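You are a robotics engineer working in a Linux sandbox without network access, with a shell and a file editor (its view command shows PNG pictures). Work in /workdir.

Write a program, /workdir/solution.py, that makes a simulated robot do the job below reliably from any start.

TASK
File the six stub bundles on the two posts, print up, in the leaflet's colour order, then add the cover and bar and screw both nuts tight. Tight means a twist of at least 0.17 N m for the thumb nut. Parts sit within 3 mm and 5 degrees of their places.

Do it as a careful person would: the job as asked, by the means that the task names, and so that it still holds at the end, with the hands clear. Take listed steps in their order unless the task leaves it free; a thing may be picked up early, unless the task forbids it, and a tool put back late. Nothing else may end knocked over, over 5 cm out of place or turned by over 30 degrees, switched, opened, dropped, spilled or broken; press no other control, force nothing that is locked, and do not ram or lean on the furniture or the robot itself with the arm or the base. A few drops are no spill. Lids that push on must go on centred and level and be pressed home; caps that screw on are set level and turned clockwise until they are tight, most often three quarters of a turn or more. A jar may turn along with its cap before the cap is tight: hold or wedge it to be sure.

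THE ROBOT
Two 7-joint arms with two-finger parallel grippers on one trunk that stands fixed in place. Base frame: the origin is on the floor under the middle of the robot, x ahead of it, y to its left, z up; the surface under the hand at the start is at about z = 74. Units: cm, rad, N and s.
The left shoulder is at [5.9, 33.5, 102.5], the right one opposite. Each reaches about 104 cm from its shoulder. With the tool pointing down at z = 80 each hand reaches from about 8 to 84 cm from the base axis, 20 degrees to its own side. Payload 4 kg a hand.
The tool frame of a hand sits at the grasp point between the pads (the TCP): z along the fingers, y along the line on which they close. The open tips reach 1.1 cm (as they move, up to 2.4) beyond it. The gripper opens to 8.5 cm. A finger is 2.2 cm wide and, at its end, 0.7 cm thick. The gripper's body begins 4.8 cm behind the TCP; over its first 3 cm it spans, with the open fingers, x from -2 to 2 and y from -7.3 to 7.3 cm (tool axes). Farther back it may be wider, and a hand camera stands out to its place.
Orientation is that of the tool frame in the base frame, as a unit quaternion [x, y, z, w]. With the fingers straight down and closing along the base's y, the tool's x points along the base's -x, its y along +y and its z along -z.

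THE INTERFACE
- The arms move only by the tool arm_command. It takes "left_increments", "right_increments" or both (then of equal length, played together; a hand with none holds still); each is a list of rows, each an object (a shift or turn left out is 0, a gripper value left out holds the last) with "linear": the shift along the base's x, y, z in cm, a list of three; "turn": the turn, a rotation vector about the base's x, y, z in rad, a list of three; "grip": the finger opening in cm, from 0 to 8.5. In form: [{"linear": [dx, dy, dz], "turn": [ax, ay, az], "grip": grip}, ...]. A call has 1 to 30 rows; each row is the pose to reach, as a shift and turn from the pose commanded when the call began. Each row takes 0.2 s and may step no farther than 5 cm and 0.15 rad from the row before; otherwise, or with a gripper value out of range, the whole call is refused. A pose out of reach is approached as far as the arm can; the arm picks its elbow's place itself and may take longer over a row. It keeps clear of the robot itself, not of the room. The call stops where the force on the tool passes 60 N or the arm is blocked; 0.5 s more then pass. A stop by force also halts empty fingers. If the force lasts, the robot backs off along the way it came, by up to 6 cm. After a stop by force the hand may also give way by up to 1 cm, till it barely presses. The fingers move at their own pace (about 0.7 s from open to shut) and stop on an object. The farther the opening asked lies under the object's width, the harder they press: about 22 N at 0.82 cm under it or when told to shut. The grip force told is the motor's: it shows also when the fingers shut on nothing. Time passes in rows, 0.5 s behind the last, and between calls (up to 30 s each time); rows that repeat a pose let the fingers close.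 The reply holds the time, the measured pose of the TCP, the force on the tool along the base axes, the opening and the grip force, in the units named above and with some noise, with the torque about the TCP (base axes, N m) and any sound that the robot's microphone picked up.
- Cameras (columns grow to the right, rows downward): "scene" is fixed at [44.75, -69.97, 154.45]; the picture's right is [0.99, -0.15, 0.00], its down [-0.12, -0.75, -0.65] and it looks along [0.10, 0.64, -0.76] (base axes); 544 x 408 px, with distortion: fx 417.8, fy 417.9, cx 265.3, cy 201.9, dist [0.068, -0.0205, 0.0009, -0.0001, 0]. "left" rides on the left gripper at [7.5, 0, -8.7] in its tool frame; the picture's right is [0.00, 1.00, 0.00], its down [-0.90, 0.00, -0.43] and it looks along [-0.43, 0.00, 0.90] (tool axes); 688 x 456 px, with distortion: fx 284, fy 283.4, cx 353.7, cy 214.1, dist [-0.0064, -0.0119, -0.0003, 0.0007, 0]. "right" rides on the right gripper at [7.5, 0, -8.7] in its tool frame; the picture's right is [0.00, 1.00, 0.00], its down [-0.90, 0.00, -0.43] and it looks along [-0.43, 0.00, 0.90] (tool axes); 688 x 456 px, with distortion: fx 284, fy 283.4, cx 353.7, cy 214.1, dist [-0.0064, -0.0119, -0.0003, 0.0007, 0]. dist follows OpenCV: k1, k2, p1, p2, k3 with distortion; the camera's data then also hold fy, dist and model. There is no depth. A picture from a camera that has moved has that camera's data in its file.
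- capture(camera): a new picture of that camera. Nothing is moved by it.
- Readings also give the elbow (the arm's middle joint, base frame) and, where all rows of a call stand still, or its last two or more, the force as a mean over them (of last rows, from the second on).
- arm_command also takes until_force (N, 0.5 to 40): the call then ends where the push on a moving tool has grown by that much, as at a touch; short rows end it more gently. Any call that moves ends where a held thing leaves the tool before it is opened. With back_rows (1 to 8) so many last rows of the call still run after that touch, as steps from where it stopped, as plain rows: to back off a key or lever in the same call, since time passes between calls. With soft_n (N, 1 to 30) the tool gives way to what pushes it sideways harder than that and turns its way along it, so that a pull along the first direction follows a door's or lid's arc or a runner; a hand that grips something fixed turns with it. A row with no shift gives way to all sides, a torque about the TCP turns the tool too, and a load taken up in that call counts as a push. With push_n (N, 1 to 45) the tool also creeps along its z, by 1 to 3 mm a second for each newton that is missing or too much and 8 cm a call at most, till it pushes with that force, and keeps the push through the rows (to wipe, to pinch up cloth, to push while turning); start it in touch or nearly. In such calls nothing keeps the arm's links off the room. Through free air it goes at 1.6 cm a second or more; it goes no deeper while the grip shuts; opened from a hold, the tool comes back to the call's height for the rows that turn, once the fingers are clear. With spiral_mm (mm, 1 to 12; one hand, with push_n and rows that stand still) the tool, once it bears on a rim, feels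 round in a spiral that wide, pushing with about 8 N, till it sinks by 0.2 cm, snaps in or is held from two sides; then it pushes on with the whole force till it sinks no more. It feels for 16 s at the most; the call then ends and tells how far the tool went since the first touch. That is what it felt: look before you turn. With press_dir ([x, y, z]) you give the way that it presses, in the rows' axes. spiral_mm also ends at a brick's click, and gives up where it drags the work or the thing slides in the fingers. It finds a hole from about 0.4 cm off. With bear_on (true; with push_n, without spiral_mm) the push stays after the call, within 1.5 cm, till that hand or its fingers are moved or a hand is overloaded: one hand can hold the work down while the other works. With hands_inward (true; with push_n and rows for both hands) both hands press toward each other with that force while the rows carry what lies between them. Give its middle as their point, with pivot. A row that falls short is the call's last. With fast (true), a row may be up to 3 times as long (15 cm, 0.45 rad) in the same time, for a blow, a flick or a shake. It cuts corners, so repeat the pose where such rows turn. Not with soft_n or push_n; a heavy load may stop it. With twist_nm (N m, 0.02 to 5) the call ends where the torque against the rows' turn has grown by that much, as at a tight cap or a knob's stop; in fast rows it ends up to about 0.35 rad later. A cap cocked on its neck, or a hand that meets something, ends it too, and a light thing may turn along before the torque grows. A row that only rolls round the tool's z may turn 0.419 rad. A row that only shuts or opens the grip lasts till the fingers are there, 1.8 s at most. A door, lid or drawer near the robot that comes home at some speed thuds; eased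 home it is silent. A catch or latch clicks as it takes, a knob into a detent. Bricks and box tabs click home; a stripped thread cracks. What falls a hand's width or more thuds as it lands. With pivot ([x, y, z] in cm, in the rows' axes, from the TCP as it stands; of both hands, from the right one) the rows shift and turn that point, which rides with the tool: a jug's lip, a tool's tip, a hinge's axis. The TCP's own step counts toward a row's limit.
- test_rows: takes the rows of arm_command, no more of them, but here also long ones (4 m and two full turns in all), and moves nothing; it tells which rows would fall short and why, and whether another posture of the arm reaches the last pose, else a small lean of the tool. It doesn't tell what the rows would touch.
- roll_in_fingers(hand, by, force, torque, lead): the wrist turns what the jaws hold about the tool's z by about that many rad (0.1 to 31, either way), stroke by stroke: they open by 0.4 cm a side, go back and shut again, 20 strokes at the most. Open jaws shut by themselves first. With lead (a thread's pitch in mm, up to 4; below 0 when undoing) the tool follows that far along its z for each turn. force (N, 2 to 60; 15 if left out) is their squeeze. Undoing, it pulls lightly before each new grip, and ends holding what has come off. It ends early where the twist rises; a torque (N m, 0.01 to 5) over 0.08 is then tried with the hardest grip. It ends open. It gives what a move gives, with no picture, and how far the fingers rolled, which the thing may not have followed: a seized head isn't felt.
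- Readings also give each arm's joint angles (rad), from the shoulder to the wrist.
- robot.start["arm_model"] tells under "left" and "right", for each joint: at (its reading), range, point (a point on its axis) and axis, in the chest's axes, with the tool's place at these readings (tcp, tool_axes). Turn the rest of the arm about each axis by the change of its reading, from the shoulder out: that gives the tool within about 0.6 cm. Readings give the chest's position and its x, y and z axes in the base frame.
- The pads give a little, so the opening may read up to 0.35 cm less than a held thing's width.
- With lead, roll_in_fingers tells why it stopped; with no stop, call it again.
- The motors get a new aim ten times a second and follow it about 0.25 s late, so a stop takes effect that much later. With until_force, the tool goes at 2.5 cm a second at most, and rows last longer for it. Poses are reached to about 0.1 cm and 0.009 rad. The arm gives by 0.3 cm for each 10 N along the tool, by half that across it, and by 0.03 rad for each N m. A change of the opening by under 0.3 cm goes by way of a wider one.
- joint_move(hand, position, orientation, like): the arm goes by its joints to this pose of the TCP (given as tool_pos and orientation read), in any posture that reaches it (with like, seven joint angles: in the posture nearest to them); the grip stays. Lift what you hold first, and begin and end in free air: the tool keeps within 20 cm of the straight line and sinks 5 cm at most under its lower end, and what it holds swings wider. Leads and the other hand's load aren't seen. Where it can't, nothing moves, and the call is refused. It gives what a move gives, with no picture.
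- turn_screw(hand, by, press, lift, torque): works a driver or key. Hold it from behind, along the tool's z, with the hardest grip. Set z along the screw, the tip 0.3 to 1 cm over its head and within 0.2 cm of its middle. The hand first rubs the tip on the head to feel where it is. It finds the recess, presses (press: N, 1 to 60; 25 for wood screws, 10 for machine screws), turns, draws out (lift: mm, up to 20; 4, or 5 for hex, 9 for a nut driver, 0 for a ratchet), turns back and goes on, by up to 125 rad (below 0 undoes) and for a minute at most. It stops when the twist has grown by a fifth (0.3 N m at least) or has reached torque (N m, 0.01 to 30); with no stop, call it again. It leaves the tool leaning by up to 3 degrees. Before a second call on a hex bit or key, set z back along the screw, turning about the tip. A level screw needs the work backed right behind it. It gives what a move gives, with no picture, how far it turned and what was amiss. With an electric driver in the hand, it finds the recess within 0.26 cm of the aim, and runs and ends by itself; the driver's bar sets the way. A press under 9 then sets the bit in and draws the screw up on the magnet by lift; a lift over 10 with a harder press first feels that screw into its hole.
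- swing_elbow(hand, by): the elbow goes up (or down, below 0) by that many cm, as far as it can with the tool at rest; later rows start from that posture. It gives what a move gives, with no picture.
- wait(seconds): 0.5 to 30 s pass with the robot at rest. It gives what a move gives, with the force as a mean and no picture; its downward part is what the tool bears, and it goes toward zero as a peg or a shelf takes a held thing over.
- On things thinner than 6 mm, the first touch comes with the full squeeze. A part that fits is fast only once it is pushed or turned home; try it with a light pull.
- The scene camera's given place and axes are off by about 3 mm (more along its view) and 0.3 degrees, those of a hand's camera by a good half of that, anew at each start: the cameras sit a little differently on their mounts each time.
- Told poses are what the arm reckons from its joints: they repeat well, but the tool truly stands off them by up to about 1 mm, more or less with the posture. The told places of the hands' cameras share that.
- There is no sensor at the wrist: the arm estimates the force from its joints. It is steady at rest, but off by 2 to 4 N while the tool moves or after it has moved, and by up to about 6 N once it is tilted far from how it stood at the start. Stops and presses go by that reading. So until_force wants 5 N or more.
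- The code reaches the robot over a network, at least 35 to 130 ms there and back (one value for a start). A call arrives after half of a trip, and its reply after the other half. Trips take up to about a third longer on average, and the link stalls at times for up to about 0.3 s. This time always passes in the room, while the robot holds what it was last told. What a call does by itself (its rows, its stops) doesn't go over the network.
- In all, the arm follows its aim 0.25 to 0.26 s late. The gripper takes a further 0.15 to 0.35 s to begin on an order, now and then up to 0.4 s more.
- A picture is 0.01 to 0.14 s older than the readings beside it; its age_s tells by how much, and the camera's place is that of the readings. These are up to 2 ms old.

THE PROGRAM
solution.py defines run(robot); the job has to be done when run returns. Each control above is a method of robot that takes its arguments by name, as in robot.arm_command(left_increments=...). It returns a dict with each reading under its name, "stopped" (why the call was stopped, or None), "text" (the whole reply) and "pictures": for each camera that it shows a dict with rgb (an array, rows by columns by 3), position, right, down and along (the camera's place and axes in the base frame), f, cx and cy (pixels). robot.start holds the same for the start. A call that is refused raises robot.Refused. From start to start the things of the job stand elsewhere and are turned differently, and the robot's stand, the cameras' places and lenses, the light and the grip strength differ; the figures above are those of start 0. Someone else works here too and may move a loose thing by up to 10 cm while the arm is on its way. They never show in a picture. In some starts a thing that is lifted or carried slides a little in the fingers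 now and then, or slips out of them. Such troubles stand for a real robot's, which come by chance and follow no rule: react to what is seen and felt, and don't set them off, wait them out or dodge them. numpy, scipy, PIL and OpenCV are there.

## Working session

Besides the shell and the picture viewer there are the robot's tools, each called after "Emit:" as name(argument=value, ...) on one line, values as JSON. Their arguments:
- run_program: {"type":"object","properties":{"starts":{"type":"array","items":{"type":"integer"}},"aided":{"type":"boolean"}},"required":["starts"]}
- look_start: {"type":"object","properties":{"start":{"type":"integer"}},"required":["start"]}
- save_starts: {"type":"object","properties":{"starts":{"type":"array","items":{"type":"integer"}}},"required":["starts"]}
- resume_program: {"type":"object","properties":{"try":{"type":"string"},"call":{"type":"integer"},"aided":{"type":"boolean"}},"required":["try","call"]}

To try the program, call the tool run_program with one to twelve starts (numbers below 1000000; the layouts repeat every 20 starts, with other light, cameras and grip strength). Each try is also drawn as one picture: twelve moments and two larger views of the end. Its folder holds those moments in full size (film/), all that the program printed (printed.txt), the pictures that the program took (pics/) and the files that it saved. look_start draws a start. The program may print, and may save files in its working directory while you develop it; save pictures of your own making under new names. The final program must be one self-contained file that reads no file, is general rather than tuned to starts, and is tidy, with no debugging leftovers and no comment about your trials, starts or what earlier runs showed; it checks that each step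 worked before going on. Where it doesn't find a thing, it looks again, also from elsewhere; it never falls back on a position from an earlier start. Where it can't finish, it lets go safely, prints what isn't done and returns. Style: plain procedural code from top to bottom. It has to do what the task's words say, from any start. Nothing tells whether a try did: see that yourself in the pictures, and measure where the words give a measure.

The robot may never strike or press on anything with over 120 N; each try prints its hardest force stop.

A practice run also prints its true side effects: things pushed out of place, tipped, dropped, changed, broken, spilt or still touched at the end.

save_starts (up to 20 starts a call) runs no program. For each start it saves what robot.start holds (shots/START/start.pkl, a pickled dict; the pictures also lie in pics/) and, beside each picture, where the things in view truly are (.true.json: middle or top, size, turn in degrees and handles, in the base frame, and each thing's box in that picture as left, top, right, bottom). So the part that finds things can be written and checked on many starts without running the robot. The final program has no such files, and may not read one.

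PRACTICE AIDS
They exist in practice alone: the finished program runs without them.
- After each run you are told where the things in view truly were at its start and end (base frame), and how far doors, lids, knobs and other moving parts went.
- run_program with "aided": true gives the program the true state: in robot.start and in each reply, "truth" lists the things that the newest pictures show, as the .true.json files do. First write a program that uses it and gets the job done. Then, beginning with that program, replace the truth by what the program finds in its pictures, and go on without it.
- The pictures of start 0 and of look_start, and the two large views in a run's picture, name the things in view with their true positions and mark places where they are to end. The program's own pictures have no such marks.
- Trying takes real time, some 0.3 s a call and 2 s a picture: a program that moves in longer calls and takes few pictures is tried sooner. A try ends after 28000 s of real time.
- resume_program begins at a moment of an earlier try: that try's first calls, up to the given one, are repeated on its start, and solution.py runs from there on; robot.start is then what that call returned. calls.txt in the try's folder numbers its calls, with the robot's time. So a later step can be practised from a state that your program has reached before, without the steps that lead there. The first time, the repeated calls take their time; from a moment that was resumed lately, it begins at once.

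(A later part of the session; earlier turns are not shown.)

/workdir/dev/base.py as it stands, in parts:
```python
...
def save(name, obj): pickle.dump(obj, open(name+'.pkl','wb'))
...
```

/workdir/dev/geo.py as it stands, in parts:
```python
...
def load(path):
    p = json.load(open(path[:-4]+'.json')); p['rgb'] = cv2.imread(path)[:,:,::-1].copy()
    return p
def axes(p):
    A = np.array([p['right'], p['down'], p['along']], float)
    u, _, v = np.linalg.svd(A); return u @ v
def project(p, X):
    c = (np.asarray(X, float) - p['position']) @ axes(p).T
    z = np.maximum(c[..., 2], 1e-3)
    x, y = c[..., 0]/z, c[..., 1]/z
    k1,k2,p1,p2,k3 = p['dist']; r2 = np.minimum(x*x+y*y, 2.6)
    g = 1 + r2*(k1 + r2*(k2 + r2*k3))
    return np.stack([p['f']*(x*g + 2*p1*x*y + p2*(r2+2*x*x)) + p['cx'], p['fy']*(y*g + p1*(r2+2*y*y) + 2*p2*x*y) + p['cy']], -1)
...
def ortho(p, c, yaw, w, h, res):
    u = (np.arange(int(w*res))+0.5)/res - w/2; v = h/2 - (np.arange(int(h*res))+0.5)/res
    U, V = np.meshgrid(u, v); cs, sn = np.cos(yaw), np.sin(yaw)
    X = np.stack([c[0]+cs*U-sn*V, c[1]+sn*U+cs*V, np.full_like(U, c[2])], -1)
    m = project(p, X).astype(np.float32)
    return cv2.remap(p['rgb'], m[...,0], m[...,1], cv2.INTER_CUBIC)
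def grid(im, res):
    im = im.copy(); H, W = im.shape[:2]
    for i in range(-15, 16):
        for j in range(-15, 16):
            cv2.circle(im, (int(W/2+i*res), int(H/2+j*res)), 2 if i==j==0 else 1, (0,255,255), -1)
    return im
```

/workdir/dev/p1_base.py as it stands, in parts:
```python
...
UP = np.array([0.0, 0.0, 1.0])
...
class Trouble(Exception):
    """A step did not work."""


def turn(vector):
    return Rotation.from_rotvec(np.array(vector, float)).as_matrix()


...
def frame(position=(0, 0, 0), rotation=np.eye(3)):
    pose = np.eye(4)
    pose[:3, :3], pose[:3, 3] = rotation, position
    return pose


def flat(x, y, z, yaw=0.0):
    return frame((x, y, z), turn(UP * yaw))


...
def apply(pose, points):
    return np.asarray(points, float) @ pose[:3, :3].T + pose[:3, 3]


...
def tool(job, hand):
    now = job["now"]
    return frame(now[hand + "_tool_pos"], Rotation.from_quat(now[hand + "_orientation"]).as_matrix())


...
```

```bash
cd /workdir/dev; cat > ba0.py <<'EOF'
from geo import *
exec(open('p1_base.py').read())
from scipy.optimize import least_squares
def rect(L,W,step=0.4):
    P=[];T=[]
    for a,b,ax in ((L,W,0),(W,L,1)):
        for s in (-1,1):
            for t in np.arange(-a/2+0.4,a/2-0.39,step):
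                P.append([t,s*b/2,0] if ax==0 else [s*b/2,t,0]); T.append([0,s,0] if ax==0 else [s,0,0])
    return np.array(P,float),np.array(T,float)
def measure(p,X,N,rng):
    uv=project(p,X); t=project(p,X+0.01*np.cross(N,UP))-uv; t/=np.linalg.norm(t,axis=1)[:,None]; n=np.c_[t[:,1],-t[:,0]]
    n*=np.sign(((project(p,X+0.01*N)-uv)*n).sum(1))[:,None]
    s=np.arange(-rng-1,rng+1.01,0.25); im=cv2.GaussianBlur(p['rgb'].astype(np.float32),(0,0),0.7)
    pr=0
    for k in (-1.5,0,1.5):
        m=(uv[:,None]+s[None,:,None]*n[:,None]+k*t[:,None]).astype(np.float32); pr=pr+cv2.remap(im,m[...,0],m[...,1],cv2.INTER_CUBIC)/3
    g=(pr[:,4:]-pr[:,:-4]).mean(2); i=g.argmax(1); off=s[2:-2][i]
    ok=(uv[:,0]>8)&(uv[:,0]<680)&(uv[:,1]>8)&((uv[:,1]<250)|((abs(uv[:,0]-353)<90)&(uv[:,1]<400)))&(g.max(1)>3)
    return ok,uv+off[:,None]*n,n
D='../runs/004_start0/'
pics=[pickle.load(open(D+'cal%02d.pkl'%k,'rb')) for k in range(12)]
P,N=rect(18,8.5)
def cam(p,x):
    q=dict(p); A=axes(p); q['position']=p['position']+x[4:7]@A; A=turn(x[7:10]).T@A; q['right'],q['down'],q['along']=A; q['f']=p['f']*(1+x[11]); q['fy']=p['fy']*(1+x[11]); q['cx']=p['cx']+x[12]; q['cy']=p['cy']+x[13]; return q
for free in (11,14):
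  x=np.r_[45.7,3.1,75.4,np.radians(-161),np.zeros(10)]
  for rng in (8,4,3):
    M=[measure(cam(p,x),apply(flat(*x[:4]),P),N@turn(UP*x[3]).T,rng) for p in pics]
    def res(y):
        x=np.r_[y,np.zeros(14-len(y))]
        return [((project(cam(p,x),apply(flat(*x[:4]),P+x[10]*N))-m[1])*m[2]).sum(1)[m[0]] for p,m in zip(pics,M)]
    r=least_squares(lambda y:np.concatenate(res(y)),x[:free],loss='cauchy',f_scale=0.3,x_scale='jac'); x[:free]=r.x
  print(x[:3],np.degrees(x[3]),'dt',x[4:7],'dr',np.degrees(x[7:10]),'bias',x[10],'f,c',x[11:]); print(np.array([np.median(abs(a)) for a in res(x)]))
  if free==11:
    for p,m in zip(pics,M):
        f=lambda y:((project(cam(p,x),apply(flat(*y),P+x[10]*N))-m[1])*m[2]).sum(1)[m[0]]
        y=least_squares(f,x[:4],loss='cauchy',f_scale=0.3).x; print((y-x[:4])*[10,10,10,57],p['age_s'])
    x0=x.copy()
x=x0
ims=[grid(ortho(cam(pics[k],x),apply(flat(*x[:4]),[sx*3.5,1.55,z]),x[3],2,2,100),50) for z,sx in ((7.4,-1),(7.4,1),(0,-1),(0,1)) for k in (0,1,3,4,6,7,9,10)]
cv2.imwrite('../tmp/a.png',np.vstack([np.hstack(ims[i*8:i*8+8]) for i in range(4)])[:,:,::-1])
p=cam(pickle.load(open(D+'tip.pkl','rb')),x)
U,V=np.meshgrid(np.arange(-5,5,0.01),np.arange(8,5,-0.01)); m=project(p,apply(flat(*x[:4]),np.stack([U,0*U+1.55,V],-1))).astype(np.float32)
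a=grid(cv2.remap(p['rgb'],m[...,0],m[...,1],cv2.INTER_CUBIC),50)
p=cam(pickle.load(open(D+'done.pkl','rb')),x)
b=grid(ortho(p,apply(flat(*x[:4]),[0,0,0.9]),x[3],20,10,50),50)
cv2.imwrite('../tmp/b.png',np.vstack([a,b])[:,:,::-1])
np.save('../tmp/x0.npy',x)
EOF
python3 ba0.py
```

```text
[45.62   3.164 75.302] -160.92564257054383 dt [0.147 0.275 0.037] dr [ 0.257 -0.095  0.341] bias 0.017231811260360826 f,c [0. 0. 0.]
[0.229 0.31  0.294 0.271 0.198 0.083 0.2   0.309 0.181 0.711 0.29  0.479]
[-0.02  -0.121 -0.2   -0.155] 0.049
[ 0.251 -0.159 -0.299 -0.007] 0.034
[ 0.427 -0.129  0.787 -0.233] 0.036
[-0.108 -0.046  0.252 -0.057] 0.036
[-0.213 -0.314  0.367  0.058] 0.038
[-0.352 -0.085 -0.02  -0.047] 0.043
[ 0.147  0.054 -0.126 -0.057] 0.043
[-0.264 -0.167  0.049  0.095] 0.055
[-0.082  0.11  -0.243  0.012] 0.057
[ 0.164  0.639 -0.252  0.02 ] 0.024
[0.044 0.05  0.28  0.216] 0.046
[0.51  0.149 0.335 0.022] 0.047
[45.627  3.165 75.219] -160.88149355366707 dt [0.126 0.116 0.457] dr [ 0.726 -0.321  0.27 ] bias 0.020622263848930584 f,c [-0.013 -1.437 -3.793]
[0.163 0.246 0.221 0.232 0.173 0.066 0.093 0.242 0.23  0.529 0.289 0.393]
```

View /workdir/tmp/a.png

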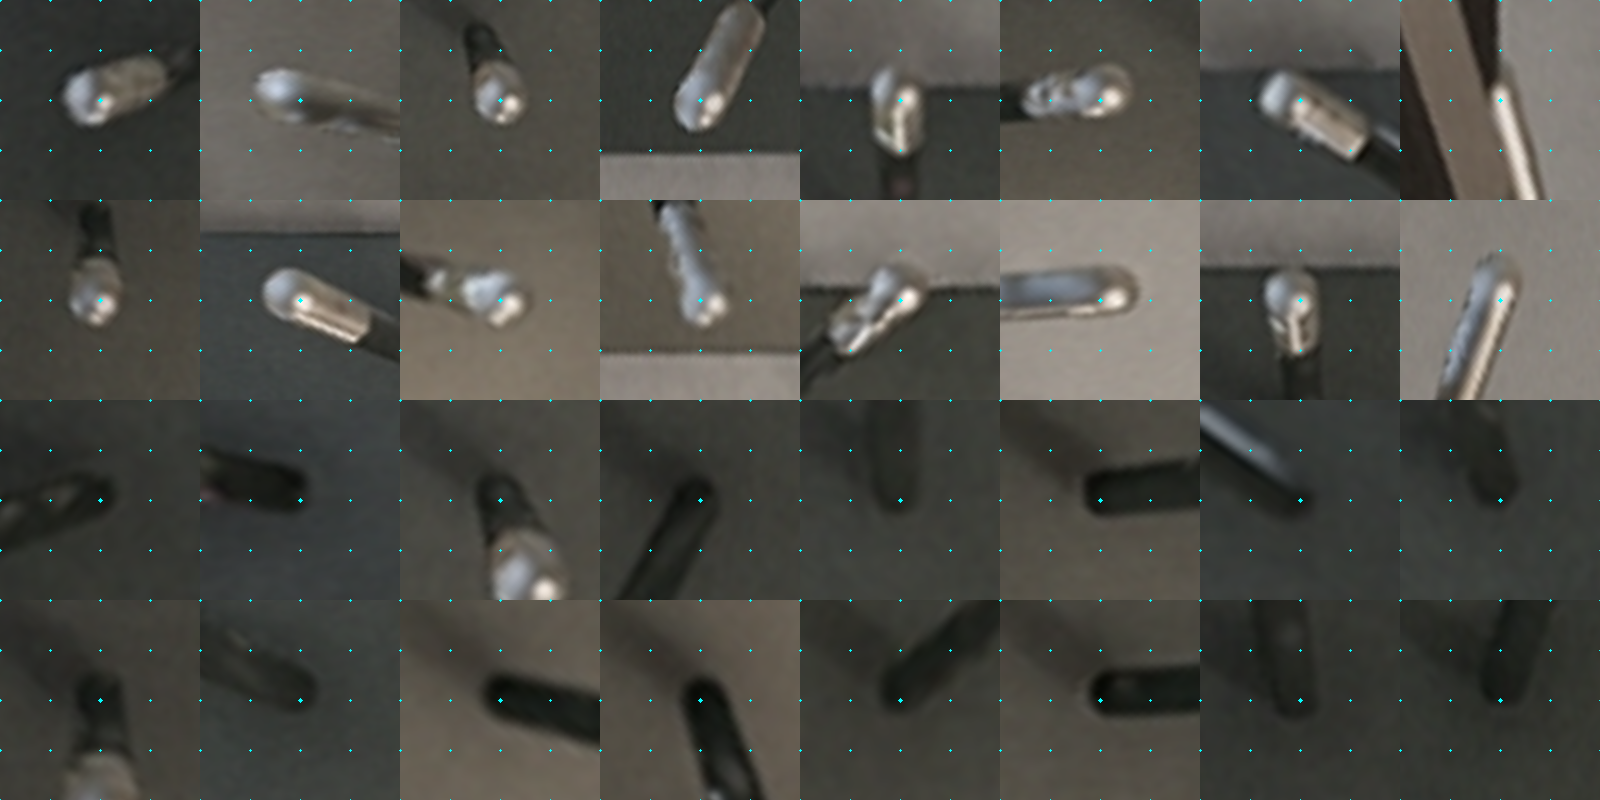

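View /workdir/tmp/b.png

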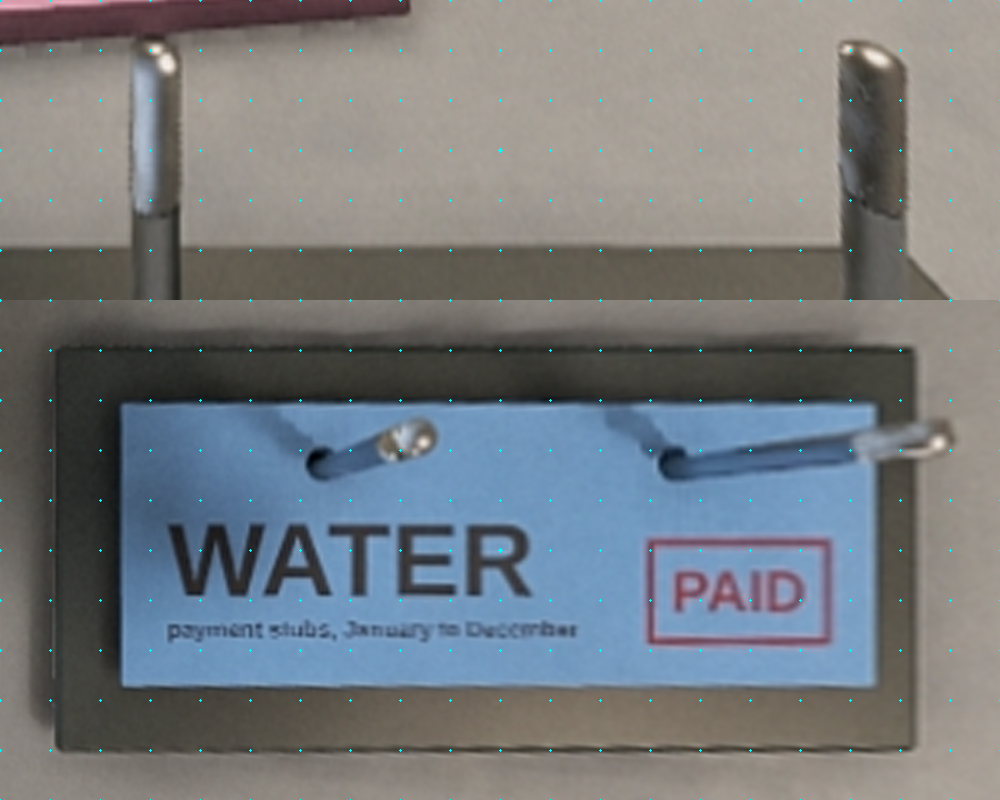

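```bash
cd /workdir/dev; cat > t1.py <<'EOF'
from geo import *
exec(open('p1_base.py').read())
from scipy.optimize import least_squares
for s in range(20):
    T={}
    for c in ['scene','left','right']:
        for t in json.load(open(f'../shots/{s}/pics/000_{c}.true.json'))['things']: T[t['name']]=t
    t=T['two-post bill file']; F=flat(*t['centre'][:2],85.3+30.95,np.radians(t['yaw']))
    X=apply(F,[[0,0,0],[0,1.6,0],[-3.5,1.6,0],[3.5,1.6,0]])
    d=[np.linalg.norm(X-[6,33*k,102.48],axis=1).round(1) for k in (1,-1)]
    if np.minimum(*d).max()>68: print(s,*d)
r=pickle.load(open('../runs/003_start0/leaf0.pkl','rb')); print([t for t in r['truth'] if 'leaf' in t['name']])
p=r['pictures']['right']; q=pickle.load(open('../runs/003_start0/leaf1.pkl','rb'))['pictures']['right']; sc=load('../runs/003_start0/pics/000_scene.png'); p0=load('../runs/003_start0/pics/000_right.png')
def L(x): return flat(x[0],x[1],x[2],x[3])@frame((0,0,0),turn([x[4],0,0]))
def res(x):
    C=apply(L(x),[[-x[5]/2,x[6],0],[x[5]/2,x[6],0],[-x[5]/2,0,0],[x[5]/2,0,0]])
    return np.r_[(project(p,C[:2])-[[492,220.5],[228,224]]).ravel(),(project(q,C[:2])-[[687.5-333/2.4,455.5-534/2.4],[687.5-1202/2.4,455.5-530/2.4]]).ravel(),(project(sc,C[[0,2,3]])-[[449,68],[364,163],[439,301]]).ravel(),(project(p0,C[2:])-[[441,331],[236,338]]).ravel()]
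o=least_squares(res,[86,-14,74,-1.5,1,40,30]); print(o.x,np.degrees(o.x[3:5]),abs(o.fun).max())
U,V=np.meshgrid(np.arange(-22,22,0.04),np.arange(34,-2,-0.04)); m=project(p,apply(L(o.x),np.stack([U,V,0*U],-1))).astype(np.float32)
cv2.imwrite('../tmp/a.png',grid(cv2.remap(p['rgb'],m[...,0],m[...,1],cv2.INTER_CUBIC),50)[:,:,::-1])
EOF
python3 t1.py
```

```text
1 [79.8 80.3 83.5 77.1] [71.4 70.6 73.5 67.6]
5 [77.3 77.1 73.7 80.5] [70.3 71.5 69.1 73.9]
9 [79.8 80.9 78.5 83.4] [68.6 70.1 70.7 69.8]
10 [76.3 77.5 79.9 75.2] [70.4 70.2 73.6 66.8]
11 [78.6 78.5 75.1 81.9] [65.9 67.1 65.  69.4]
12 [72.8 72.1 69.  75.2] [66.7 67.5 64.6 70.4]
13 [66.6 68.1 68.3 68.2] [69.7 70.5 73.4 67.5]
15 [72.6 71.3 69.3 73.4] [75.4 75.4 72.  78.8]
[{'name': 'filing leaflet', 'centre': [94.3, -13.8, 87.3], 'size': [42.0, 19.3, 26.5], 'yaw': -87.0, 'tilt': 0, 'foot_top_z': [74.0, 100.5]}]
[ 84.991 -14.054  74.071  -1.517   1.056  42.49   30.079] [-86.935  60.525] 3.0521519965669768
```

View /workdir/tmp/a.png

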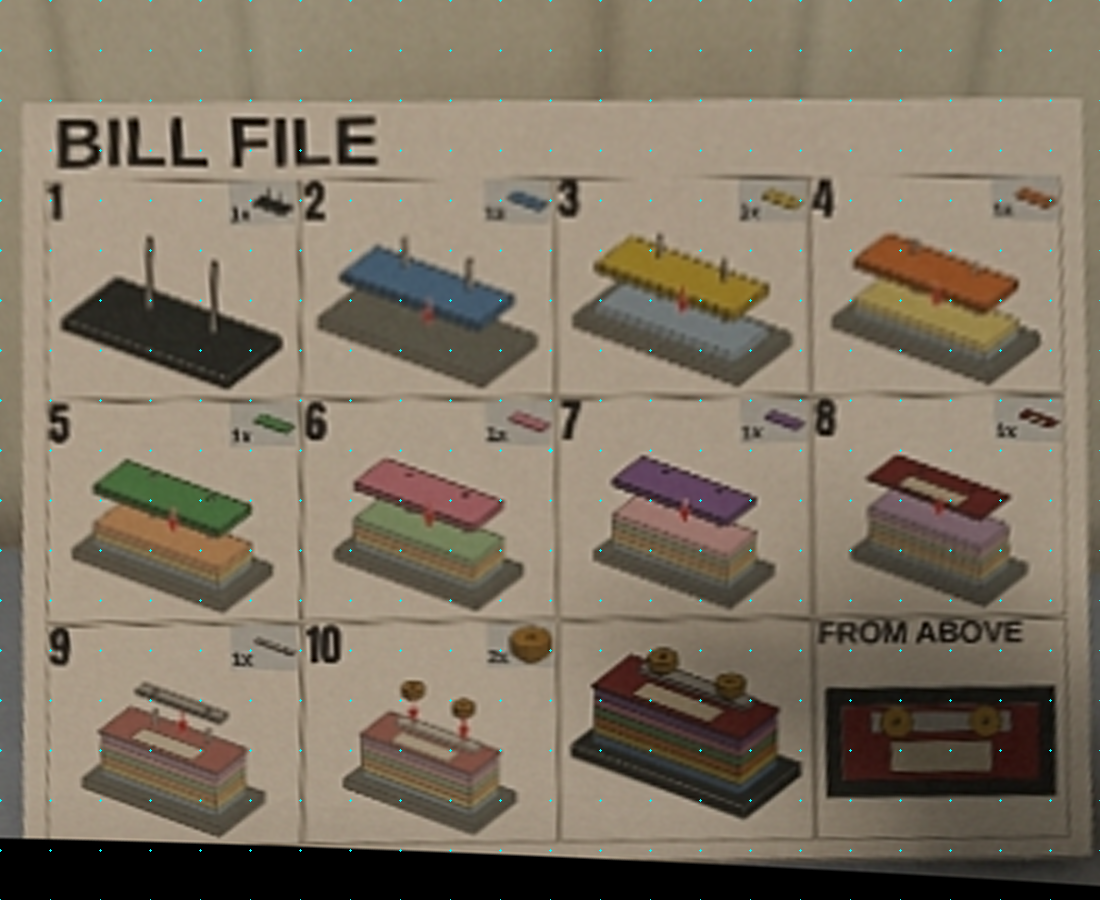

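```bash
cd /workdir/dev; mv p1_base.py old_base.py; cat > s0_head.py <<'EOF'
"""File six stub bundles on a two-post file, add the cover and the bar, and screw both nuts tight.

Lengths are in cm. A pose is a 4 x 4 matrix in the base frame. The frame of a part lies in the middle
of its top face, with x along the part and y toward its holes.
"""
import itertools

import cv2
import numpy as np
from scipy.optimize import least_squares
from scipy.spatial.transform import Rotation

# The parts: length, width, thickness, and the middles of their holes.
SIZE = {"bundle": (15.0, 5.6, 0.9), "cover": (15.4, 5.8, 0.3), "bar": (11.0, 1.6, 0.5),
        "nut": (2.45, 2.45, 1.4), "file": (18.0, 8.5, 1.4)}
POSTS = [(-3.5, 1.6), (3.5, 1.6)]
HOLES = {"bundle": POSTS, "cover": POSTS, "bar": [(-3.5, 0.0), (3.5, 0.0)], "nut": [(0.0, 0.0)], "file": []}
POST_HEIGHT, POST_RADIUS = 7.4, 0.25
REST_HEIGHT = 1.2
LEAFLET_SIZE, LEAFLET_CELL, LEAFLET_SLOPE = (42.0, 30.0), (10.2, 8.8), 1.06
THREAD_PITCH_MM, TIGHTENING_NM = 1.0, 0.26

# Hue and its tolerance in degrees, and least saturation, with the table taken as grey.
BUNDLES = ["blue", "green", "orange", "pink", "purple", "yellow"]
COLOUR = {"blue": (211, 22, 0.27), "green": (127, 35, 0.16), "orange": (27, 12, 0.38), "pink": (330, 24, 0.1),
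          "purple": (270, 22, 0.18), "yellow": (54, 12, 0.38), "cover": (2, 14, 0.33), "nut": (47, 19, 0.25)}

# The robot.
UP = np.array([0.0, 0.0, 1.0])
DOWN = np.diag([-1.0, 1.0, -1.0])
SIDE = {"left": 1.0, "right": -1.0}
OTHER = {"left": "right", "right": "left"}
WRIST_TO_TOOL = 30.95
WRIST_REACH = (27.0, 72.8)
ROUGH_TABLE_HEIGHT = 74.0


class Trouble(Exception):
    """A step did not work."""


# ---------------------------------------------------------------- geometry

def turn(vector):
    return Rotation.from_rotvec(np.array(vector, float)).as_matrix()


def turn_of(matrix):
    return Rotation.from_matrix(matrix[:3, :3]).as_rotvec()


def frame(position=(0, 0, 0), rotation=None):
    pose = np.eye(4)
    pose[:3, 3] = position
    if rotation is not None:
        pose[:3, :3] = rotation
    return pose


def flat(x=0.0, y=0.0, z=0.0, yaw=0.0):
    return frame((x, y, z), turn(UP * yaw))


def raised(pose, height):
    return frame(UP * height) @ pose


def inverse(pose):
    return np.linalg.inv(pose)


def apply(pose, points):
    """Points moved by one pose, or by each of a stack of poses."""
    moved = np.asarray(points, float) @ np.swapaxes(pose[..., :3, :3], -1, -2)
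    return moved + (pose[:, None, :3, 3] if pose.ndim == 3 else pose[:3, 3])


def nudged(pose, changes):
    """The pose after a shift and turn along its own axes, or after each of several."""
    changes = np.asarray(changes, float)
    steps = np.zeros(changes.shape[:-1] + (4, 4))
    steps[..., :3, :3], steps[..., :3, 3], steps[..., 3, 3] = turn(changes[..., 3:]), changes[..., :3], 1
    return pose @ steps


def length(vectors):
    return np.linalg.norm(vectors, axis=-1)


def unit(vectors):
    return vectors / np.maximum(length(vectors), 1e-9)[..., None]


def wrap(angle):
    return (angle + np.pi) % (2 * np.pi) - np.pi


def yaw_of(pose):
    return np.arctan2(pose[1, 0], pose[0, 0])


def tilt_of(pose):
    return np.arccos(np.clip(pose[2, 2], -1, 1))


def apart(first, second):
    """The distance and the angle between two poses."""
    return length(first[:3, 3] - second[:3, 3]), length(turn_of(inverse(first) @ second))


def span(half, step):
    """Values from -half to half, about a step apart, with 0 among them."""
    return np.linspace(-half, half, 2 * int(round(half / step)) + 1)


def lattice(*axes):
    return np.stack(np.meshgrid(*axes, indexing="ij"), -1).reshape(-1, len(axes)).astype(float)


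def box(pose, size):
    """A box, as its middle and half sizes, whose top face lies at the pose."""
    return pose @ flat(z=-size[2] / 2), np.array(size) / 2


def box_distance(solid, points):
    beyond = np.abs(apply(inverse(solid[0]), points)) - solid[1]
    return length(np.maximum(beyond, 0)) + np.minimum(beyond.max(-1), 0)


def box_hides(solid, eye, points):
    """Whether the box lies between the eye and each of the points."""
    eye, points = apply(inverse(solid[0]), eye), apply(inverse(solid[0]), points)
    way = points - eye + 1e-9
    first, second = (-solid[1] - eye) / way, (solid[1] - eye) / way
    enters, leaves = np.minimum(first, second).max(-1), np.maximum(first, second).min(-1)
    return (enters < leaves) & (enters < 1) & (leaves > 0)


def kind_of(name):
    return "bundle" if name in BUNDLES else name.split()[-1]


def tip_reach(opening):
    """How far the finger tips stand beyond the tool point at this opening."""
    return np.interp(opening, [0, 1.6, 3.25, 4.5, 5.65, 7.05, 8.5], [2.39, 2.39, 2.3, 2.15, 1.94, 1.59, 1.09])


EOF
cat > s1_vision.py <<'EOF'
# ---------------------------------------------------------------- pictures

def camera_pose(view):
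    return nudged(view["told"], view["correction"][:6])


def project(view, points):
    """The pixels at which points of the base frame show."""
    lens, (zoom, shift_u, shift_v) = view["lens"], view["correction"][6:]
    local = apply(inverse(camera_pose(view)), points)
    depth = np.maximum(local[..., 2], 0.05)
    x, y = local[..., 0] / depth, local[..., 1] / depth
    k1, k2, p1, p2, k3 = lens["dist"]
    r2 = np.minimum(x * x + y * y, 2.6)
    gain = 1 + r2 * (k1 + r2 * (k2 + r2 * k3)) + 2 * (p2 * x + p1 * y)
    return np.stack([lens["f"] * (1 + zoom) * (x * gain + p2 * r2) + lens["cx"] + shift_u,
                     lens["fy"] * (1 + zoom) * (y * gain + p1 * r2) + lens["cy"] + shift_v], -1)


def sample(image, pixels):
    columns = np.clip(pixels[..., 0] + 0.5, 0, image.shape[1] - 1).astype(int)
    rows = np.clip(pixels[..., 1] + 0.5, 0, image.shape[0] - 1).astype(int)
    return image[rows, columns]


def gripper_mask(view, opening):
    """The pixels that the hand's own gripper covers, and the rim of the picture."""
    mask = np.ones(view["rgb"].shape[:2], np.uint8)
    mask[3:-3, 3:-3] = 0
    pad, tip = opening / 2, tip_reach(opening)
    hulls = [[(1.1, pad, tip), (1.1, pad + 0.8, tip), (1.1, pad, tip - 3.9), (1.1, pad + 1.8, tip - 3.9)],
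             [(1.95, pad + 0.3, tip - 4.6), (1.95, pad + 1.0, tip - 3.7), (1.95, pad + 2.0, tip - 3.7),
              (1.4, pad + 3.3, tip - 4.9), (1.95, pad / 2, -6.8), (1.4, 7.3, -8.0)],
             [(2.0, 0, -4.8), (2.0, 1.6, -4.8), (2.0, 0, -9.0), (2.0, 4.5, -9.0)]]
    for hull, side in itertools.product(hulls, (-1, 1)):
        corners = [(front * x, side * y, z) for x, y, z in hull for front in (-1, 1)]
        pixels = project(view, apply(view["tool"], corners))
        cv2.fillConvexPoly(mask, cv2.convexHull(pixels.round().astype(np.int32)), 1)
    return cv2.dilate(mask, np.ones((7, 7), np.uint8)) > 0


def make_view(job, hand, picture):
    """A picture with its camera, its edge directions and its colours."""
    rgb = picture["rgb"].astype(np.float32)
    told = told_camera_pose(picture)
    view = {"rgb": cv2.GaussianBlur(rgb, (0, 0), 0.7), "lens": picture, "told": told,
            "correction": job["correction"][hand], "tool": told @ inverse(job["mount"][hand]), "solids": []}
    view["masked"] = gripper_mask(view, job["now"][hand + "_width"])

    smooth = cv2.GaussianBlur(rgb, (0, 0), 1.3)
    gx, gy = cv2.Sobel(smooth, -1, 1, 0) / 8, cv2.Sobel(smooth, -1, 0, 1) / 8
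    xx, yy, xy = (gx * gx).mean(2), (gy * gy).mean(2), (gx * gy).mean(2)
    view["edges"] = np.dstack([yy - xx, -2 * xy]) / (xx + yy + 6.0)[..., None]

    pixels = project(view, lattice(np.arange(25, 90, 0.5), span(55, 0.5), [job["table"]]))
    table = sample(smooth, pixels[~sample(view["masked"], pixels)]) + 1
    if len(table) < 100:
        table = smooth[::8, ::8].reshape(-1, 3) + 1
    tints = unit(table)
    grey = np.median(table[length(tints - np.median(tints, 0)).argsort()[:len(table) // 2]], 0)
    view["hsv"] = cv2.cvtColor((view["rgb"] + 1) / grey, cv2.COLOR_RGB2HSV)
    return view


def told_camera_pose(picture):
    axes = np.array([picture["right"], picture["down"], picture["along"]]).T
    return frame(picture["position"], Rotation.from_matrix(axes).as_matrix())


def look(job, hand):
    return make_view(job, hand, job["robot"].capture(camera=hand)["pictures"][hand])


def visible(view, points):
    seen = ~sample(view["masked"], project(view, points))
    for solid in view["solids"]:
        seen &= ~box_hides(solid, camera_pose(view)[:3, 3], points)
    return seen


def likeness(view, name):
    """How well each pixel suits the surface of the part, from 0 to 1."""
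    hue, saturation, value = cv2.split(view["hsv"])
    if name == "file":
        return np.clip((0.95 - value) / 0.5, 0, 1) * (saturation < 0.3)
    if name == "bar":
        return (saturation < 0.27).astype(np.float32)
    middle, tolerance, least = COLOUR[name.split()[-1]]
    return ((np.abs((hue - middle + 180) % 360 - 180) < tolerance) & (saturation > least)).astype(np.float32)


# ---------------------------------------------------------------- fitting outlines to pictures

def circle(middle, radius, count):
    """An outline is a list of rows: a point, and the counter-clockwise direction of the edge there."""
    angles = np.arange(count) * 2 * np.pi / count
    cos, sin, zero = np.cos(angles), np.sin(angles), np.zeros(count)
    return np.stack([middle[0] + radius * cos, middle[1] + radius * sin, zero, -sin, cos, zero], 1)


def rim(kind, grown=0.0):
    """The outline of a part's top face."""
    a, b = SIZE[kind][0] / 2 + grown, SIZE[kind][1] / 2 + grown
    if kind == "nut":
        return circle((0, 0), a, 36)
    z = -0.1 if kind == "file" else 0.0
    sides = [(x, s * b, z, -s, 0, 0) for s in (-1, 1) for x in np.linspace(0.4 - a, a - 0.4, 22)]
    ends = [(s * a, y, z, 0, s, 0) for s in (-1, 1) for y in np.linspace(0.3 - b, b - 0.3, 12)]
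    return np.array(sides + ends, float)


def outline(kind):
    radius = 0.275 if kind == "nut" else 0.325
    return np.vstack([rim(kind)] + [circle(hole, radius, 12) for hole in HOLES[kind]])


def in_picture(view, model, pose):
    """The pixels of an outline and its directions there."""
    pixels = project(view, apply(pose, model[:, :3]))
    return pixels, unit(project(view, apply(pose, model[:, :3] + 0.01 * model[:, 3:])) - pixels)


def best_match(view, model, poses):
    """The one among the poses at which the outline runs best along the picture's edges."""
    pixels, along = in_picture(view, model[::2], poses)
    edges = sample(view["edges"], pixels)
    match = edges[..., 0] * (along[..., 0] ** 2 - along[..., 1] ** 2) + edges[..., 1] * 2 * along.prod(-1)
    return poses[np.where(sample(view["masked"], pixels), 0.4, match).mean(1).argmax()]


def find_edges(view, model, pose, reach):
    """For each point of an outline: the edge's pixel within reach, its normal, and a weight."""
    pixels, along = in_picture(view, model, pose)
    across = along[:, ::-1] * [1, -1]
    steps = np.arange(-reach - 1.0, reach + 1.01, 0.25)
    profile = 0
    for aside in (-1.2, 0.0, 1.2):
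        where = ((pixels + aside * along)[:, None] + steps[:, None] * across[:, None]).astype(np.float32)
        profile = profile + cv2.remap(view["rgb"], where[..., 0], where[..., 1], cv2.INTER_CUBIC) / 3
    slope = np.sqrt(((profile[:, 4:] - profile[:, :-4]) ** 2).mean(2))
    peaks = np.where((slope[:, 1:-1] >= slope[:, :-2]) & (slope[:, 1:-1] >= slope[:, 2:]), slope[:, 1:-1], 0)
    rows, best = np.arange(len(model)), (peaks * np.exp(-0.5 * (steps[3:-3] / reach) ** 2)).argmax(1)
    before, top, after = (slope[rows, best + i] for i in range(3))
    offset = steps[3:-3][best] + 0.125 * np.clip((after - before) / np.maximum(2 * top - before - after, 1e-6), -1, 1)
    weight = np.clip((peaks[rows, best] - 2.0) / 5.0, 0, 1) * visible(view, apply(pose, model[:, :3]))
    return pixels + offset[:, None] * across, across, weight


def edge_errors(view, model, pose, edges):
    return ((project(view, apply(pose, model[:, :3])) - edges[0]) * edges[1]).sum(-1)


def trust(view, model, pose):
    """Weights that are low where a side face shows beside the edge and may be taken for it."""
    toward_eye = unit(apply(inverse(pose), camera_pose(view)[:3, 3]) - model[:, :3])
    return np.where((np.cross(model[:, 3:], UP) * toward_eye).sum(1) > 0.02, 0.3, 1.0)


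def refine(view, model, start, doubt, expected=None):
    """The pose that fits the edges, and the share of the outline that bears it out.

    doubt tells how far each of the six coordinates may be from the expected pose.
    """
    expected = start if expected is None else expected
    offset = inverse(expected) @ start
    change, stiffness = np.r_[offset[:3, 3], turn_of(offset)], np.diag(1 / np.square(doubt))
    for reach in (4.0, 2.5, 1.5):
        edges = find_edges(view, model, nudged(expected, change), reach)
        for _ in range(4):
            errors = edge_errors(view, model, nudged(expected, change + np.eye(7, 6, -1) * 1e-4), edges)
            slopes, errors = (errors[1:] - errors[0]) / 1e-4, errors[0]
            weight = edges[2] * trust(view, model, start) / (1 + (errors / (0.3 * reach)) ** 2)
            change = change - np.linalg.solve((slopes * weight) @ slopes.T + stiffness,
                                              (slopes * weight) @ errors + stiffness @ change)
    pose = nudged(expected, change)
    seen = max(visible(view, apply(pose, model[:, :3])).sum(), 0.45 * len(model))
    return pose, ((np.abs(errors) < 1.0) & (edges[2] > 0.15)).sum() / seen


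def mean_over(view, image, pose, points):
    """The mean of an image over the visible ones of a part's points; 0 if none is visible."""
    points = apply(pose, points[:, :3])
    values = sample(image, project(view, points))[visible(view, points)]
    return float(values.mean()) if len(values) else 0.0


def hole_contrast(view, kind, pose):
    """How much darker than their surroundings the places of the part's holes are."""
    value = view["hsv"][..., 2]
    inside = mean_over(view, value, pose, np.vstack([circle(hole, 0.13, 8) for hole in HOLES[kind]]))
    around = mean_over(view, value, pose, np.vstack([circle(hole, 0.58, 12) for hole in HOLES[kind]]))
    return (around - inside) / max(around, 0.01)


def colour_match(view, name, pose):
    kind, like = kind_of(name), likeness(view, name)
    inside = mean_over(view, like, pose, rim(kind, -0.35))
    return inside if kind == "bar" else inside - 0.5 * mean_over(view, like, pose, rim(kind, 1.3))


def fit_part(view, name, guess, heights=(0.0,), room=1.0):
    """The pose of a part that lies near the guess, and the belief in it from 0 to 1."""
    kind, model = kind_of(name), outline(kind_of(name))
    step = np.clip(length(camera_pose(view)[:3, 3] - guess[:3, 3]) / 90, 0.15, 0.3)
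    yaws = [0] if kind == "nut" else span(0.12, step / 7)
    changes = lattice(span(room, step), span(room, step), [0], [0], [0], yaws)
    eye = camera_pose(view)[:3, 3]
    sight = (guess[:3, 3] - eye) / (guess[2, 3] - eye[2])
    pose = best_match(view, rim(kind), np.vstack([nudged(frame(sight * h) @ guess, changes) for h in heights]))
    doubt = [1.0, 1.0, 0.25, 0.005, 0.005, 0.2]
    if kind in ("bundle", "cover"):
        pose = refine(view, rim(kind), pose, doubt)[0]
        pose = max(pose, pose @ flat(yaw=np.pi), key=lambda way: hole_contrast(view, kind, way))
    pose, support = refine(view, model, pose, doubt)
    holes = np.clip(hole_contrast(view, kind, pose) / 0.2, 0, 1)
    return pose, support * holes * np.clip(colour_match(view, name, pose) / 0.7, 0, 1)


def likely_places(view, name, height, count):
    """Rough poses at which the part's top face may lie at this height, from a template of it."""
    kind, cell = kind_of(name), 0.25 if kind_of(name) in ("bar", "nut") else 0.5
    eye = camera_pose(view)[:3, 3]
    xs, ys = np.arange(15, 102, cell), eye[1] + span(1.2 * (eye[2] - height), cell)
    points = lattice(xs, ys, [height]).reshape(len(xs), len(ys), 3)
    pixels, seen = project(view, points), visible(view, points)
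    plan = sample(likeness(view, name), pixels) * seen
    if kind == "bar":
        value = np.log(sample(view["hsv"][..., 2], pixels) + 0.1)
        spots = np.minimum(cv2.morphologyEx(value, cv2.MORPH_BLACKHAT, np.ones((1, 5), np.uint8)),
                           cv2.morphologyEx(value, cv2.MORPH_BLACKHAT, np.ones((5, 1), np.uint8)))
        plan = np.minimum(spots, 0.5) * (cv2.blur(plan, (5, 5)) > 0.5)
        plus, minus = np.array(HOLES[kind]), lattice(span(2.5, 0.5), [0])
    else:
        plus, minus = np.vstack([rim(kind, -0.4), rim(kind, -0.7)]), rim(kind, 1.0)
    plan = cv2.GaussianBlur(plan.astype(np.float32), (0, 0), 0.8)
    yaws = {"nut": [0.0], "bar": np.arange(0, np.pi, 0.07)}.get(kind, np.arange(0, np.pi, 0.13))
    half, responses = int((np.hypot(*SIZE[kind][:2]) / 2 + 2) / cell), []
    for yaw in yaws:
        template = np.zeros((2 * half + 1, 2 * half + 1), np.float32)
        for probes, sign in ((plus, 1), (minus, -1)):
            cells = (probes[:, :2] @ turn(UP * yaw)[:2, :2].T / cell).round().astype(int) + half
            np.add.at(template, tuple(cells.T), sign / len(probes))
        responses.append(cv2.filter2D(plan, -1, template, borderType=cv2.BORDER_CONSTANT))
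    best, which, places = np.max(responses, 0), np.argmax(responses, 0), []
    while len(places) < count and best.max() > (0.03 if kind == "bar" else 0.15):
        i, j = np.unravel_index(best.argmax(), best.shape)
        places.append(flat(xs[i], ys[j], height, yaws[which[i, j]]))
        best[length(points - points[i, j]) < 2.0] = 0
    return places


def file_outline(view, pose, stack):
    """The edges of the base, the flanks of the posts as this camera sees them, and the top of the stack."""
    eye = apply(inverse(pose), camera_pose(view)[:3, 3])
    model = [rim("file")]
    for x, y in POSTS:
        aside = POST_RADIUS * unit(np.cross(UP, [x, y, 0] - eye))
        heights = np.arange(POST_HEIGHT - 0.4, stack_height(stack) + 0.3, -0.35)
        model.append([np.r_[[x, y, z] + side * aside, UP] for side in (-1, 1) for z in heights])
    model = np.vstack(model)
    plates = [name for name in stack if kind_of(name) in ("bundle", "cover")]
    if plates:
        top, kind = stack_height(plates), kind_of(plates[-1])
        pile = box(flat(z=top), (SIZE[kind][0] + 0.4, SIZE[kind][1] + 0.4, top))
        model = np.vstack([model[~box_hides(pile, eye, model[:, :3])], rim(kind) + [0, 0, top, 0, 0, 0]])
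    return model


def stack_height(stack):
    return sum(SIZE[kind_of(name)][2] for name in stack if kind_of(name) != "nut")


def fit_file(view, guess, stack, room):
    """The pose of the file near the guess, and the belief in it from 0 to 1."""
    step = np.clip(length(camera_pose(view)[:3, 3] - guess[:3, 3]) / 140, 0.12, 0.3)
    changes = lattice(span(room, step), span(room, step), [0], [0], [0], span(room / 9, step / 8))
    pose = best_match(view, file_outline(view, guess, stack), nudged(guess, changes))
    return refine(view, file_outline(view, pose, stack), pose, [1.0, 1.0, 0.1, 0.002, 0.002, 0.2])


def post_support(view, pose):
    """The share of the bare posts' flanks that show as edges."""
    model = file_outline(view, pose, [])
    model = model[model[:, 5] == 1]
    edges = find_edges(view, model, pose, 1.5)
    return float(np.mean(edges[2] * (np.abs(edge_errors(view, model, pose, edges)) < 1.5)))


EOF
cat > off.py <<'EOF'
import json, pickle, glob, os, sys, time
for f in sorted(glob.glob('/workdir/dev/s[0-9]_*.py')): exec(compile(open(f).read(), f, 'exec'))
np.set_printoptions(precision=2, suppress=True, linewidth=200)
def tool_from(d, h): return frame(d[h+'_tool_pos'], Rotation.from_quat(d[h+'_orientation']).as_matrix())
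def fake_job(d):
    return {'now': dict(d), 'table': 74.0, 'correction': {h: np.zeros(9) for h in SIDE}, 'mount': {h: inverse(tool_from(d,h)) @ told_camera_pose(d['pictures'][h]) for h in SIDE}, 'things': {}, 'stack': []}
NAMES = {'two':'file','red':'cover','cla':'bar','thu':'nut','blu':'blue','yel':'yellow','ora':'orange','gre':'green','pin':'pink','pur':'purple','cov':'rest','fil':'leaflet'}
def truth_of(s):
    T = {}
    for c in ['scene','left','right']:
        for t in json.load(open(f'/workdir/shots/{s%20}/pics/000_{c}.true.json'))['things']:
            n = NAMES[t['name'][:3]]
            T[(n, tuple(t['centre']))] = flat(t['centre'][0], t['centre'][1], 75.4 if n=='file' else t['foot_top_z'][1], np.radians(t['yaw']))
    return [(k[0], v) for k, v in T.items()]
def draw(view, items, scale=1):
    im = cv2.resize(np.ascontiguousarray(view['lens']['rgb'][:,:,::-1]), None, fx=scale, fy=scale, interpolation=cv2.INTER_CUBIC)
    m = cv2.resize(view['masked'].astype(np.uint8), None, fx=scale, fy=scale, interpolation=cv2.INTER_NEAREST)
    cv2.drawContours(im, cv2.findContours(m, cv2.RETR_LIST, cv2.CHAIN_APPROX_SIMPLE)[0], -1, (255,128,0), 1)
    for model, pose, text in items:
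        X = apply(pose, model[:, :3]); px = (project(view, X)+0.5)*scale-0.5
        for q, v in zip(px, visible(view, X)):
            if v: cv2.circle(im, (int(q[0]*16), int(q[1]*16)), 14, (0,255,0), -1, cv2.LINE_AA, 4)
        cv2.putText(im, text, tuple(np.clip(px.mean(0),-9999,9999).astype(int).tolist()), 0, 0.45, (0,0,255), 1)
    return im
def tile(ims, cols):
    H=max(i.shape[0] for i in ims);W=max(i.shape[1] for i in ims); M=np.zeros((-(-len(ims)//cols)*H,cols*W,3),np.uint8)
    for k,i in enumerate(ims): M[k//cols*H:k//cols*H+i.shape[0],k%cols*W:k%cols*W+i.shape[1]]=i
    return M
EOF
cat > t2.py <<'EOF'
exec(open('off.py').read())
import collections
good=collections.defaultdict(list); bad=collections.defaultdict(list); t0=time.time()
for s in sorted(map(int,os.listdir('../shots'))):
    if s<int(sys.argv[1]): continue
    d=pickle.load(open(f'../shots/{s}/start.pkl','rb')); job=fake_job(d); T=truth_of(s)
    for h in SIDE:
        v=make_view(job,h,d['pictures'][h])
        for n in BUNDLES+['cover','bar','nut','file']:
            k=kind_of(n); z=74+SIZE[k][2]+(1.2 if k in('cover','bar') else 0)
            R=[]
            for g in likely_places(v,n,z,{'nut':4,'bar':6,'file':2}.get(k,1)):
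                if n=='file':
                    p,b=fit_file(v,g,[],1.2); p2,b2=fit_file(v,g@flat(yaw=np.pi),[],1.2)
                    a1,a2=post_support(v,p),post_support(v,p2)
                    R.append((p,b) if a1>a2 else (p2,b2))
                else: R.append(fit_part(v,n,g))
            tt=[p for m,p in T if m==n]
            def ok(p,t):
                e=wrap(yaw_of(p)-yaw_of(t))
                return apart(p,t)[0]<1.1 and (k=='nut' or abs(e)<0.06 or k=='bar' and abs(wrap(2*e))<0.12)
            for t in tt:
                if visible(v,apply(t,rim(k,0.3)[:,:3])).mean()>0.95 and length(t[:2,3]-v['told'][:2,3])<1.1*(v['told'][2,3]-75):
                    good[n].append((round(float(max([b for p,b in R if ok(p,t)],default=0)),2),s,h[0]))
            for p,b in R:
                if not any(ok(p,t) for t in tt): bad[n].append((round(float(b),2),s,h[0],int(p[0,3]),int(p[1,3]),int(min(apart(p,t)[0] for t in tt))))
print(time.time()-t0)
for n in good: print(n,len(good[n]),'med',np.median([g[0] for g in good[n]]),sorted(good[n])[:4],'\n    BAD',sorted(bad[n])[::-1][:4])
EOF
python3 t2.py 0
```

```text
55.52518081665039
green 17 med 1.0 [(0.99, 0, 'l'), (1.0, 0, 'r'), (1.0, 1, 'l'), (1.0, 2, 'l')] 
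    BAD [(0.09, 13, 'r', 57, 36, 1), (0.07, 11, 'r', 73, 12, 12), (0.0, 17, 'r', 51, 36, 8), (0.0, 12, 'r', 76, 21, 7)]
pink 27 med 1.0 [(0.98, 8, 'r'), (1.0, 0, 'l'), (1.0, 0, 'r'), (1.0, 1, 'l')] 
    BAD [(0.36, 1, 'r', 44, 7, 4), (0.0, 14, 'l', 68, 35, 7), (0.0, 12, 'r', 45, 23, 10), (0.0, 11, 'r', 54, 18, 5)]
yellow 24 med 1.0 [(0.99, 8, 'r'), (0.99, 16, 'l'), (1.0, 0, 'l'), (1.0, 1, 'l')] 
    BAD []
cover 13 med 0.91 [(0.2, 1, 'l'), (0.36, 15, 'l'), (0.46, 4, 'l'), (0.71, 0, 'l')] 
    BAD [(0.97, 8, 'r', 73, 13, 1), (0.57, 11, 'r', 74, 7, 0), (0.15, 0, 'r', 90, -26, 48), (0.11, 18, 'r', 91, -59, 58)]
nut 42 med 1.0 [(0.73, 14, 'r'), (0.79, 13, 'r'), (0.83, 5, 'r'), (0.84, 0, 'l')] 
    BAD [(0.62, 10, 'l', 77, 14, 9), (0.51, 19, 'r', 76, 19, 18), (0.49, 15, 'l', 78, 17, 38), (0.43, 4, 'l', 76, 9, 15)]
file 10 med 0.8 [(0.74, 5, 'r'), (0.74, 11, 'r'), (0.77, 16, 'l'), (0.78, 3, 'r')] 
    BAD [(0.66, 12, 'r', 65, -7, 0), (0.58, 19, 'l', 72, 62, 71), (0.56, 1, 'l', 71, 57, 66), (0.55, 17, 'l', 62, 7, 0)]
orange 14 med 1.0 [(1.0, 0, 'r'), (1.0, 1, 'r'), (1.0, 2, 'r'), (1.0, 3, 'r')] 
    BAD [(0.12, 16, 'l', 58, 62, 97), (0.09, 6, 'l', 62, 71, 84), (0.07, 18, 'l', 61, 46, 92), (0.07, 9, 'l', 56, 52, 96)]
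purple 24 med 1.0 [(0.98, 6, 'r'), (1.0, 0, 'r'), (1.0, 1, 'l'), (1.0, 1, 'r')] 
    BAD [(0.29, 11, 'l', 42, -27, 2), (0.08, 0, 'l', 45, -29, 4), (0.07, 10, 'l', 62, -26, 3), (0.02, 3, 'l', 49, -5, 11)]
bar 8 med 0.99 [(0.0, 1, 'l'), (0.0, 16, 'l'), (0.96, 19, 'l'), (0.98, 4, 'l')] 
    BAD [(0.67, 9, 'l', 87, 7, 0), (0.55, 14, 'l', 68, -9, 29), (0.54, 6, 'r', 89, -19, 41), (0.53, 13, 'r', 87, -8, 36)]
blue 13 med 1.0 [(0.99, 10, 'r'), (1.0, 3, 'r'), (1.0, 7, 'r'), (1.0, 10, 'l')] 
    BAD [(0.07, 12, 'l', 67, -17, 3), (0.03, 0, 'l', 69, -30, 3)]
```

```bash
cd /workdir/dev; cat > t3.py <<'EOF'
exec(open('off.py').read())
ims=[]
for s,h in ((1,'left'),(15,'left'),(4,'left'),(16,'left'),(10,'left'),(9,'left'),(8,'right'),(19,'left')):
    d=pickle.load(open(f'../shots/{s}/start.pkl','rb')); job=fake_job(d); T=dict(truth_of(s))
    v=make_view(job,h,d['pictures'][h])
    it=[]
    for n in ('cover','bar'):
        p,b=fit_part(v,n,T[n]); it.append((outline(n)[::3],p,''))
        print(s,n,round(b,2),round(hole_contrast(v,n,p),2),round(colour_match(v,n,p),2),p[:3,3]-T[n][:3,3])
    c=(project(v,T['cover'][:3,3])*3.5).astype(int); im=draw(v,it,3.5)
    ims.append(im[c[1]-120:c[1]+180,c[0]-200:c[0]+200])
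a=tile(ims,4)
ims=[]
d=pickle.load(open(f'../shots/0/start.pkl','rb')); job=fake_job(d)
for f in ('004_start0/cal00','004_start0/held0','005_start0/nut1'):
    p=pickle.load(open('../runs/'+f+'.pkl','rb')); job['now']['right_width']=p['width']; job['correction']['right'][:6]=np.load('../tmp/x0.npy')[4:10]
    ims.append(draw(make_view(job,'right',p),[],0.775))
cv2.imwrite('../tmp/a.png',tile([a,tile(ims,3)],1)[:960])
EOF
python3 t3.py
```

```text
1 cover 0.2 0.04 1.0 [-0.32 -0.25 -0.46]
1 bar 0.99 0.21 1.0 [-0.61 -0.3  -0.08]
15 cover 0.41 0.09 1.0 [0.08 0.2  0.06]
15 bar 0.91 0.35 1.0 [0.18 0.14 0.02]
4 cover 0.46 0.09 1.0 [-0.37 -0.35 -0.02]
4 bar 0.98 0.27 1.0 [-0.28 -0.38 -0.05]
16 cover 0.88 0.19 1.0 [-0.11  0.3  -0.05]
16 bar 1.0 0.31 1.0 [-0.24  0.26  0.11]
10 cover 0.91 0.32 1.0 [-0.07 -0.    0.12]
10 bar 1.0 0.34 1.0 [0.1  0.02 0.06]
9 cover 0.97 0.25 1.0 [ 0.03 -0.07  0.16]
9 bar 1.0 0.35 1.0 [ 0.22 -0.02  0.02]
8 cover 0.97 0.31 1.0 [-0.8  -1.05 -0.17]
8 bar 0.0 0.0 0.0 [-0.48  1.33  0.  ]
19 cover 0.99 0.32 1.0 [-0.29 -0.17 -0.31]
19 bar 0.99 0.49 1.0 [-0.51 -0.14 -0.03]
```

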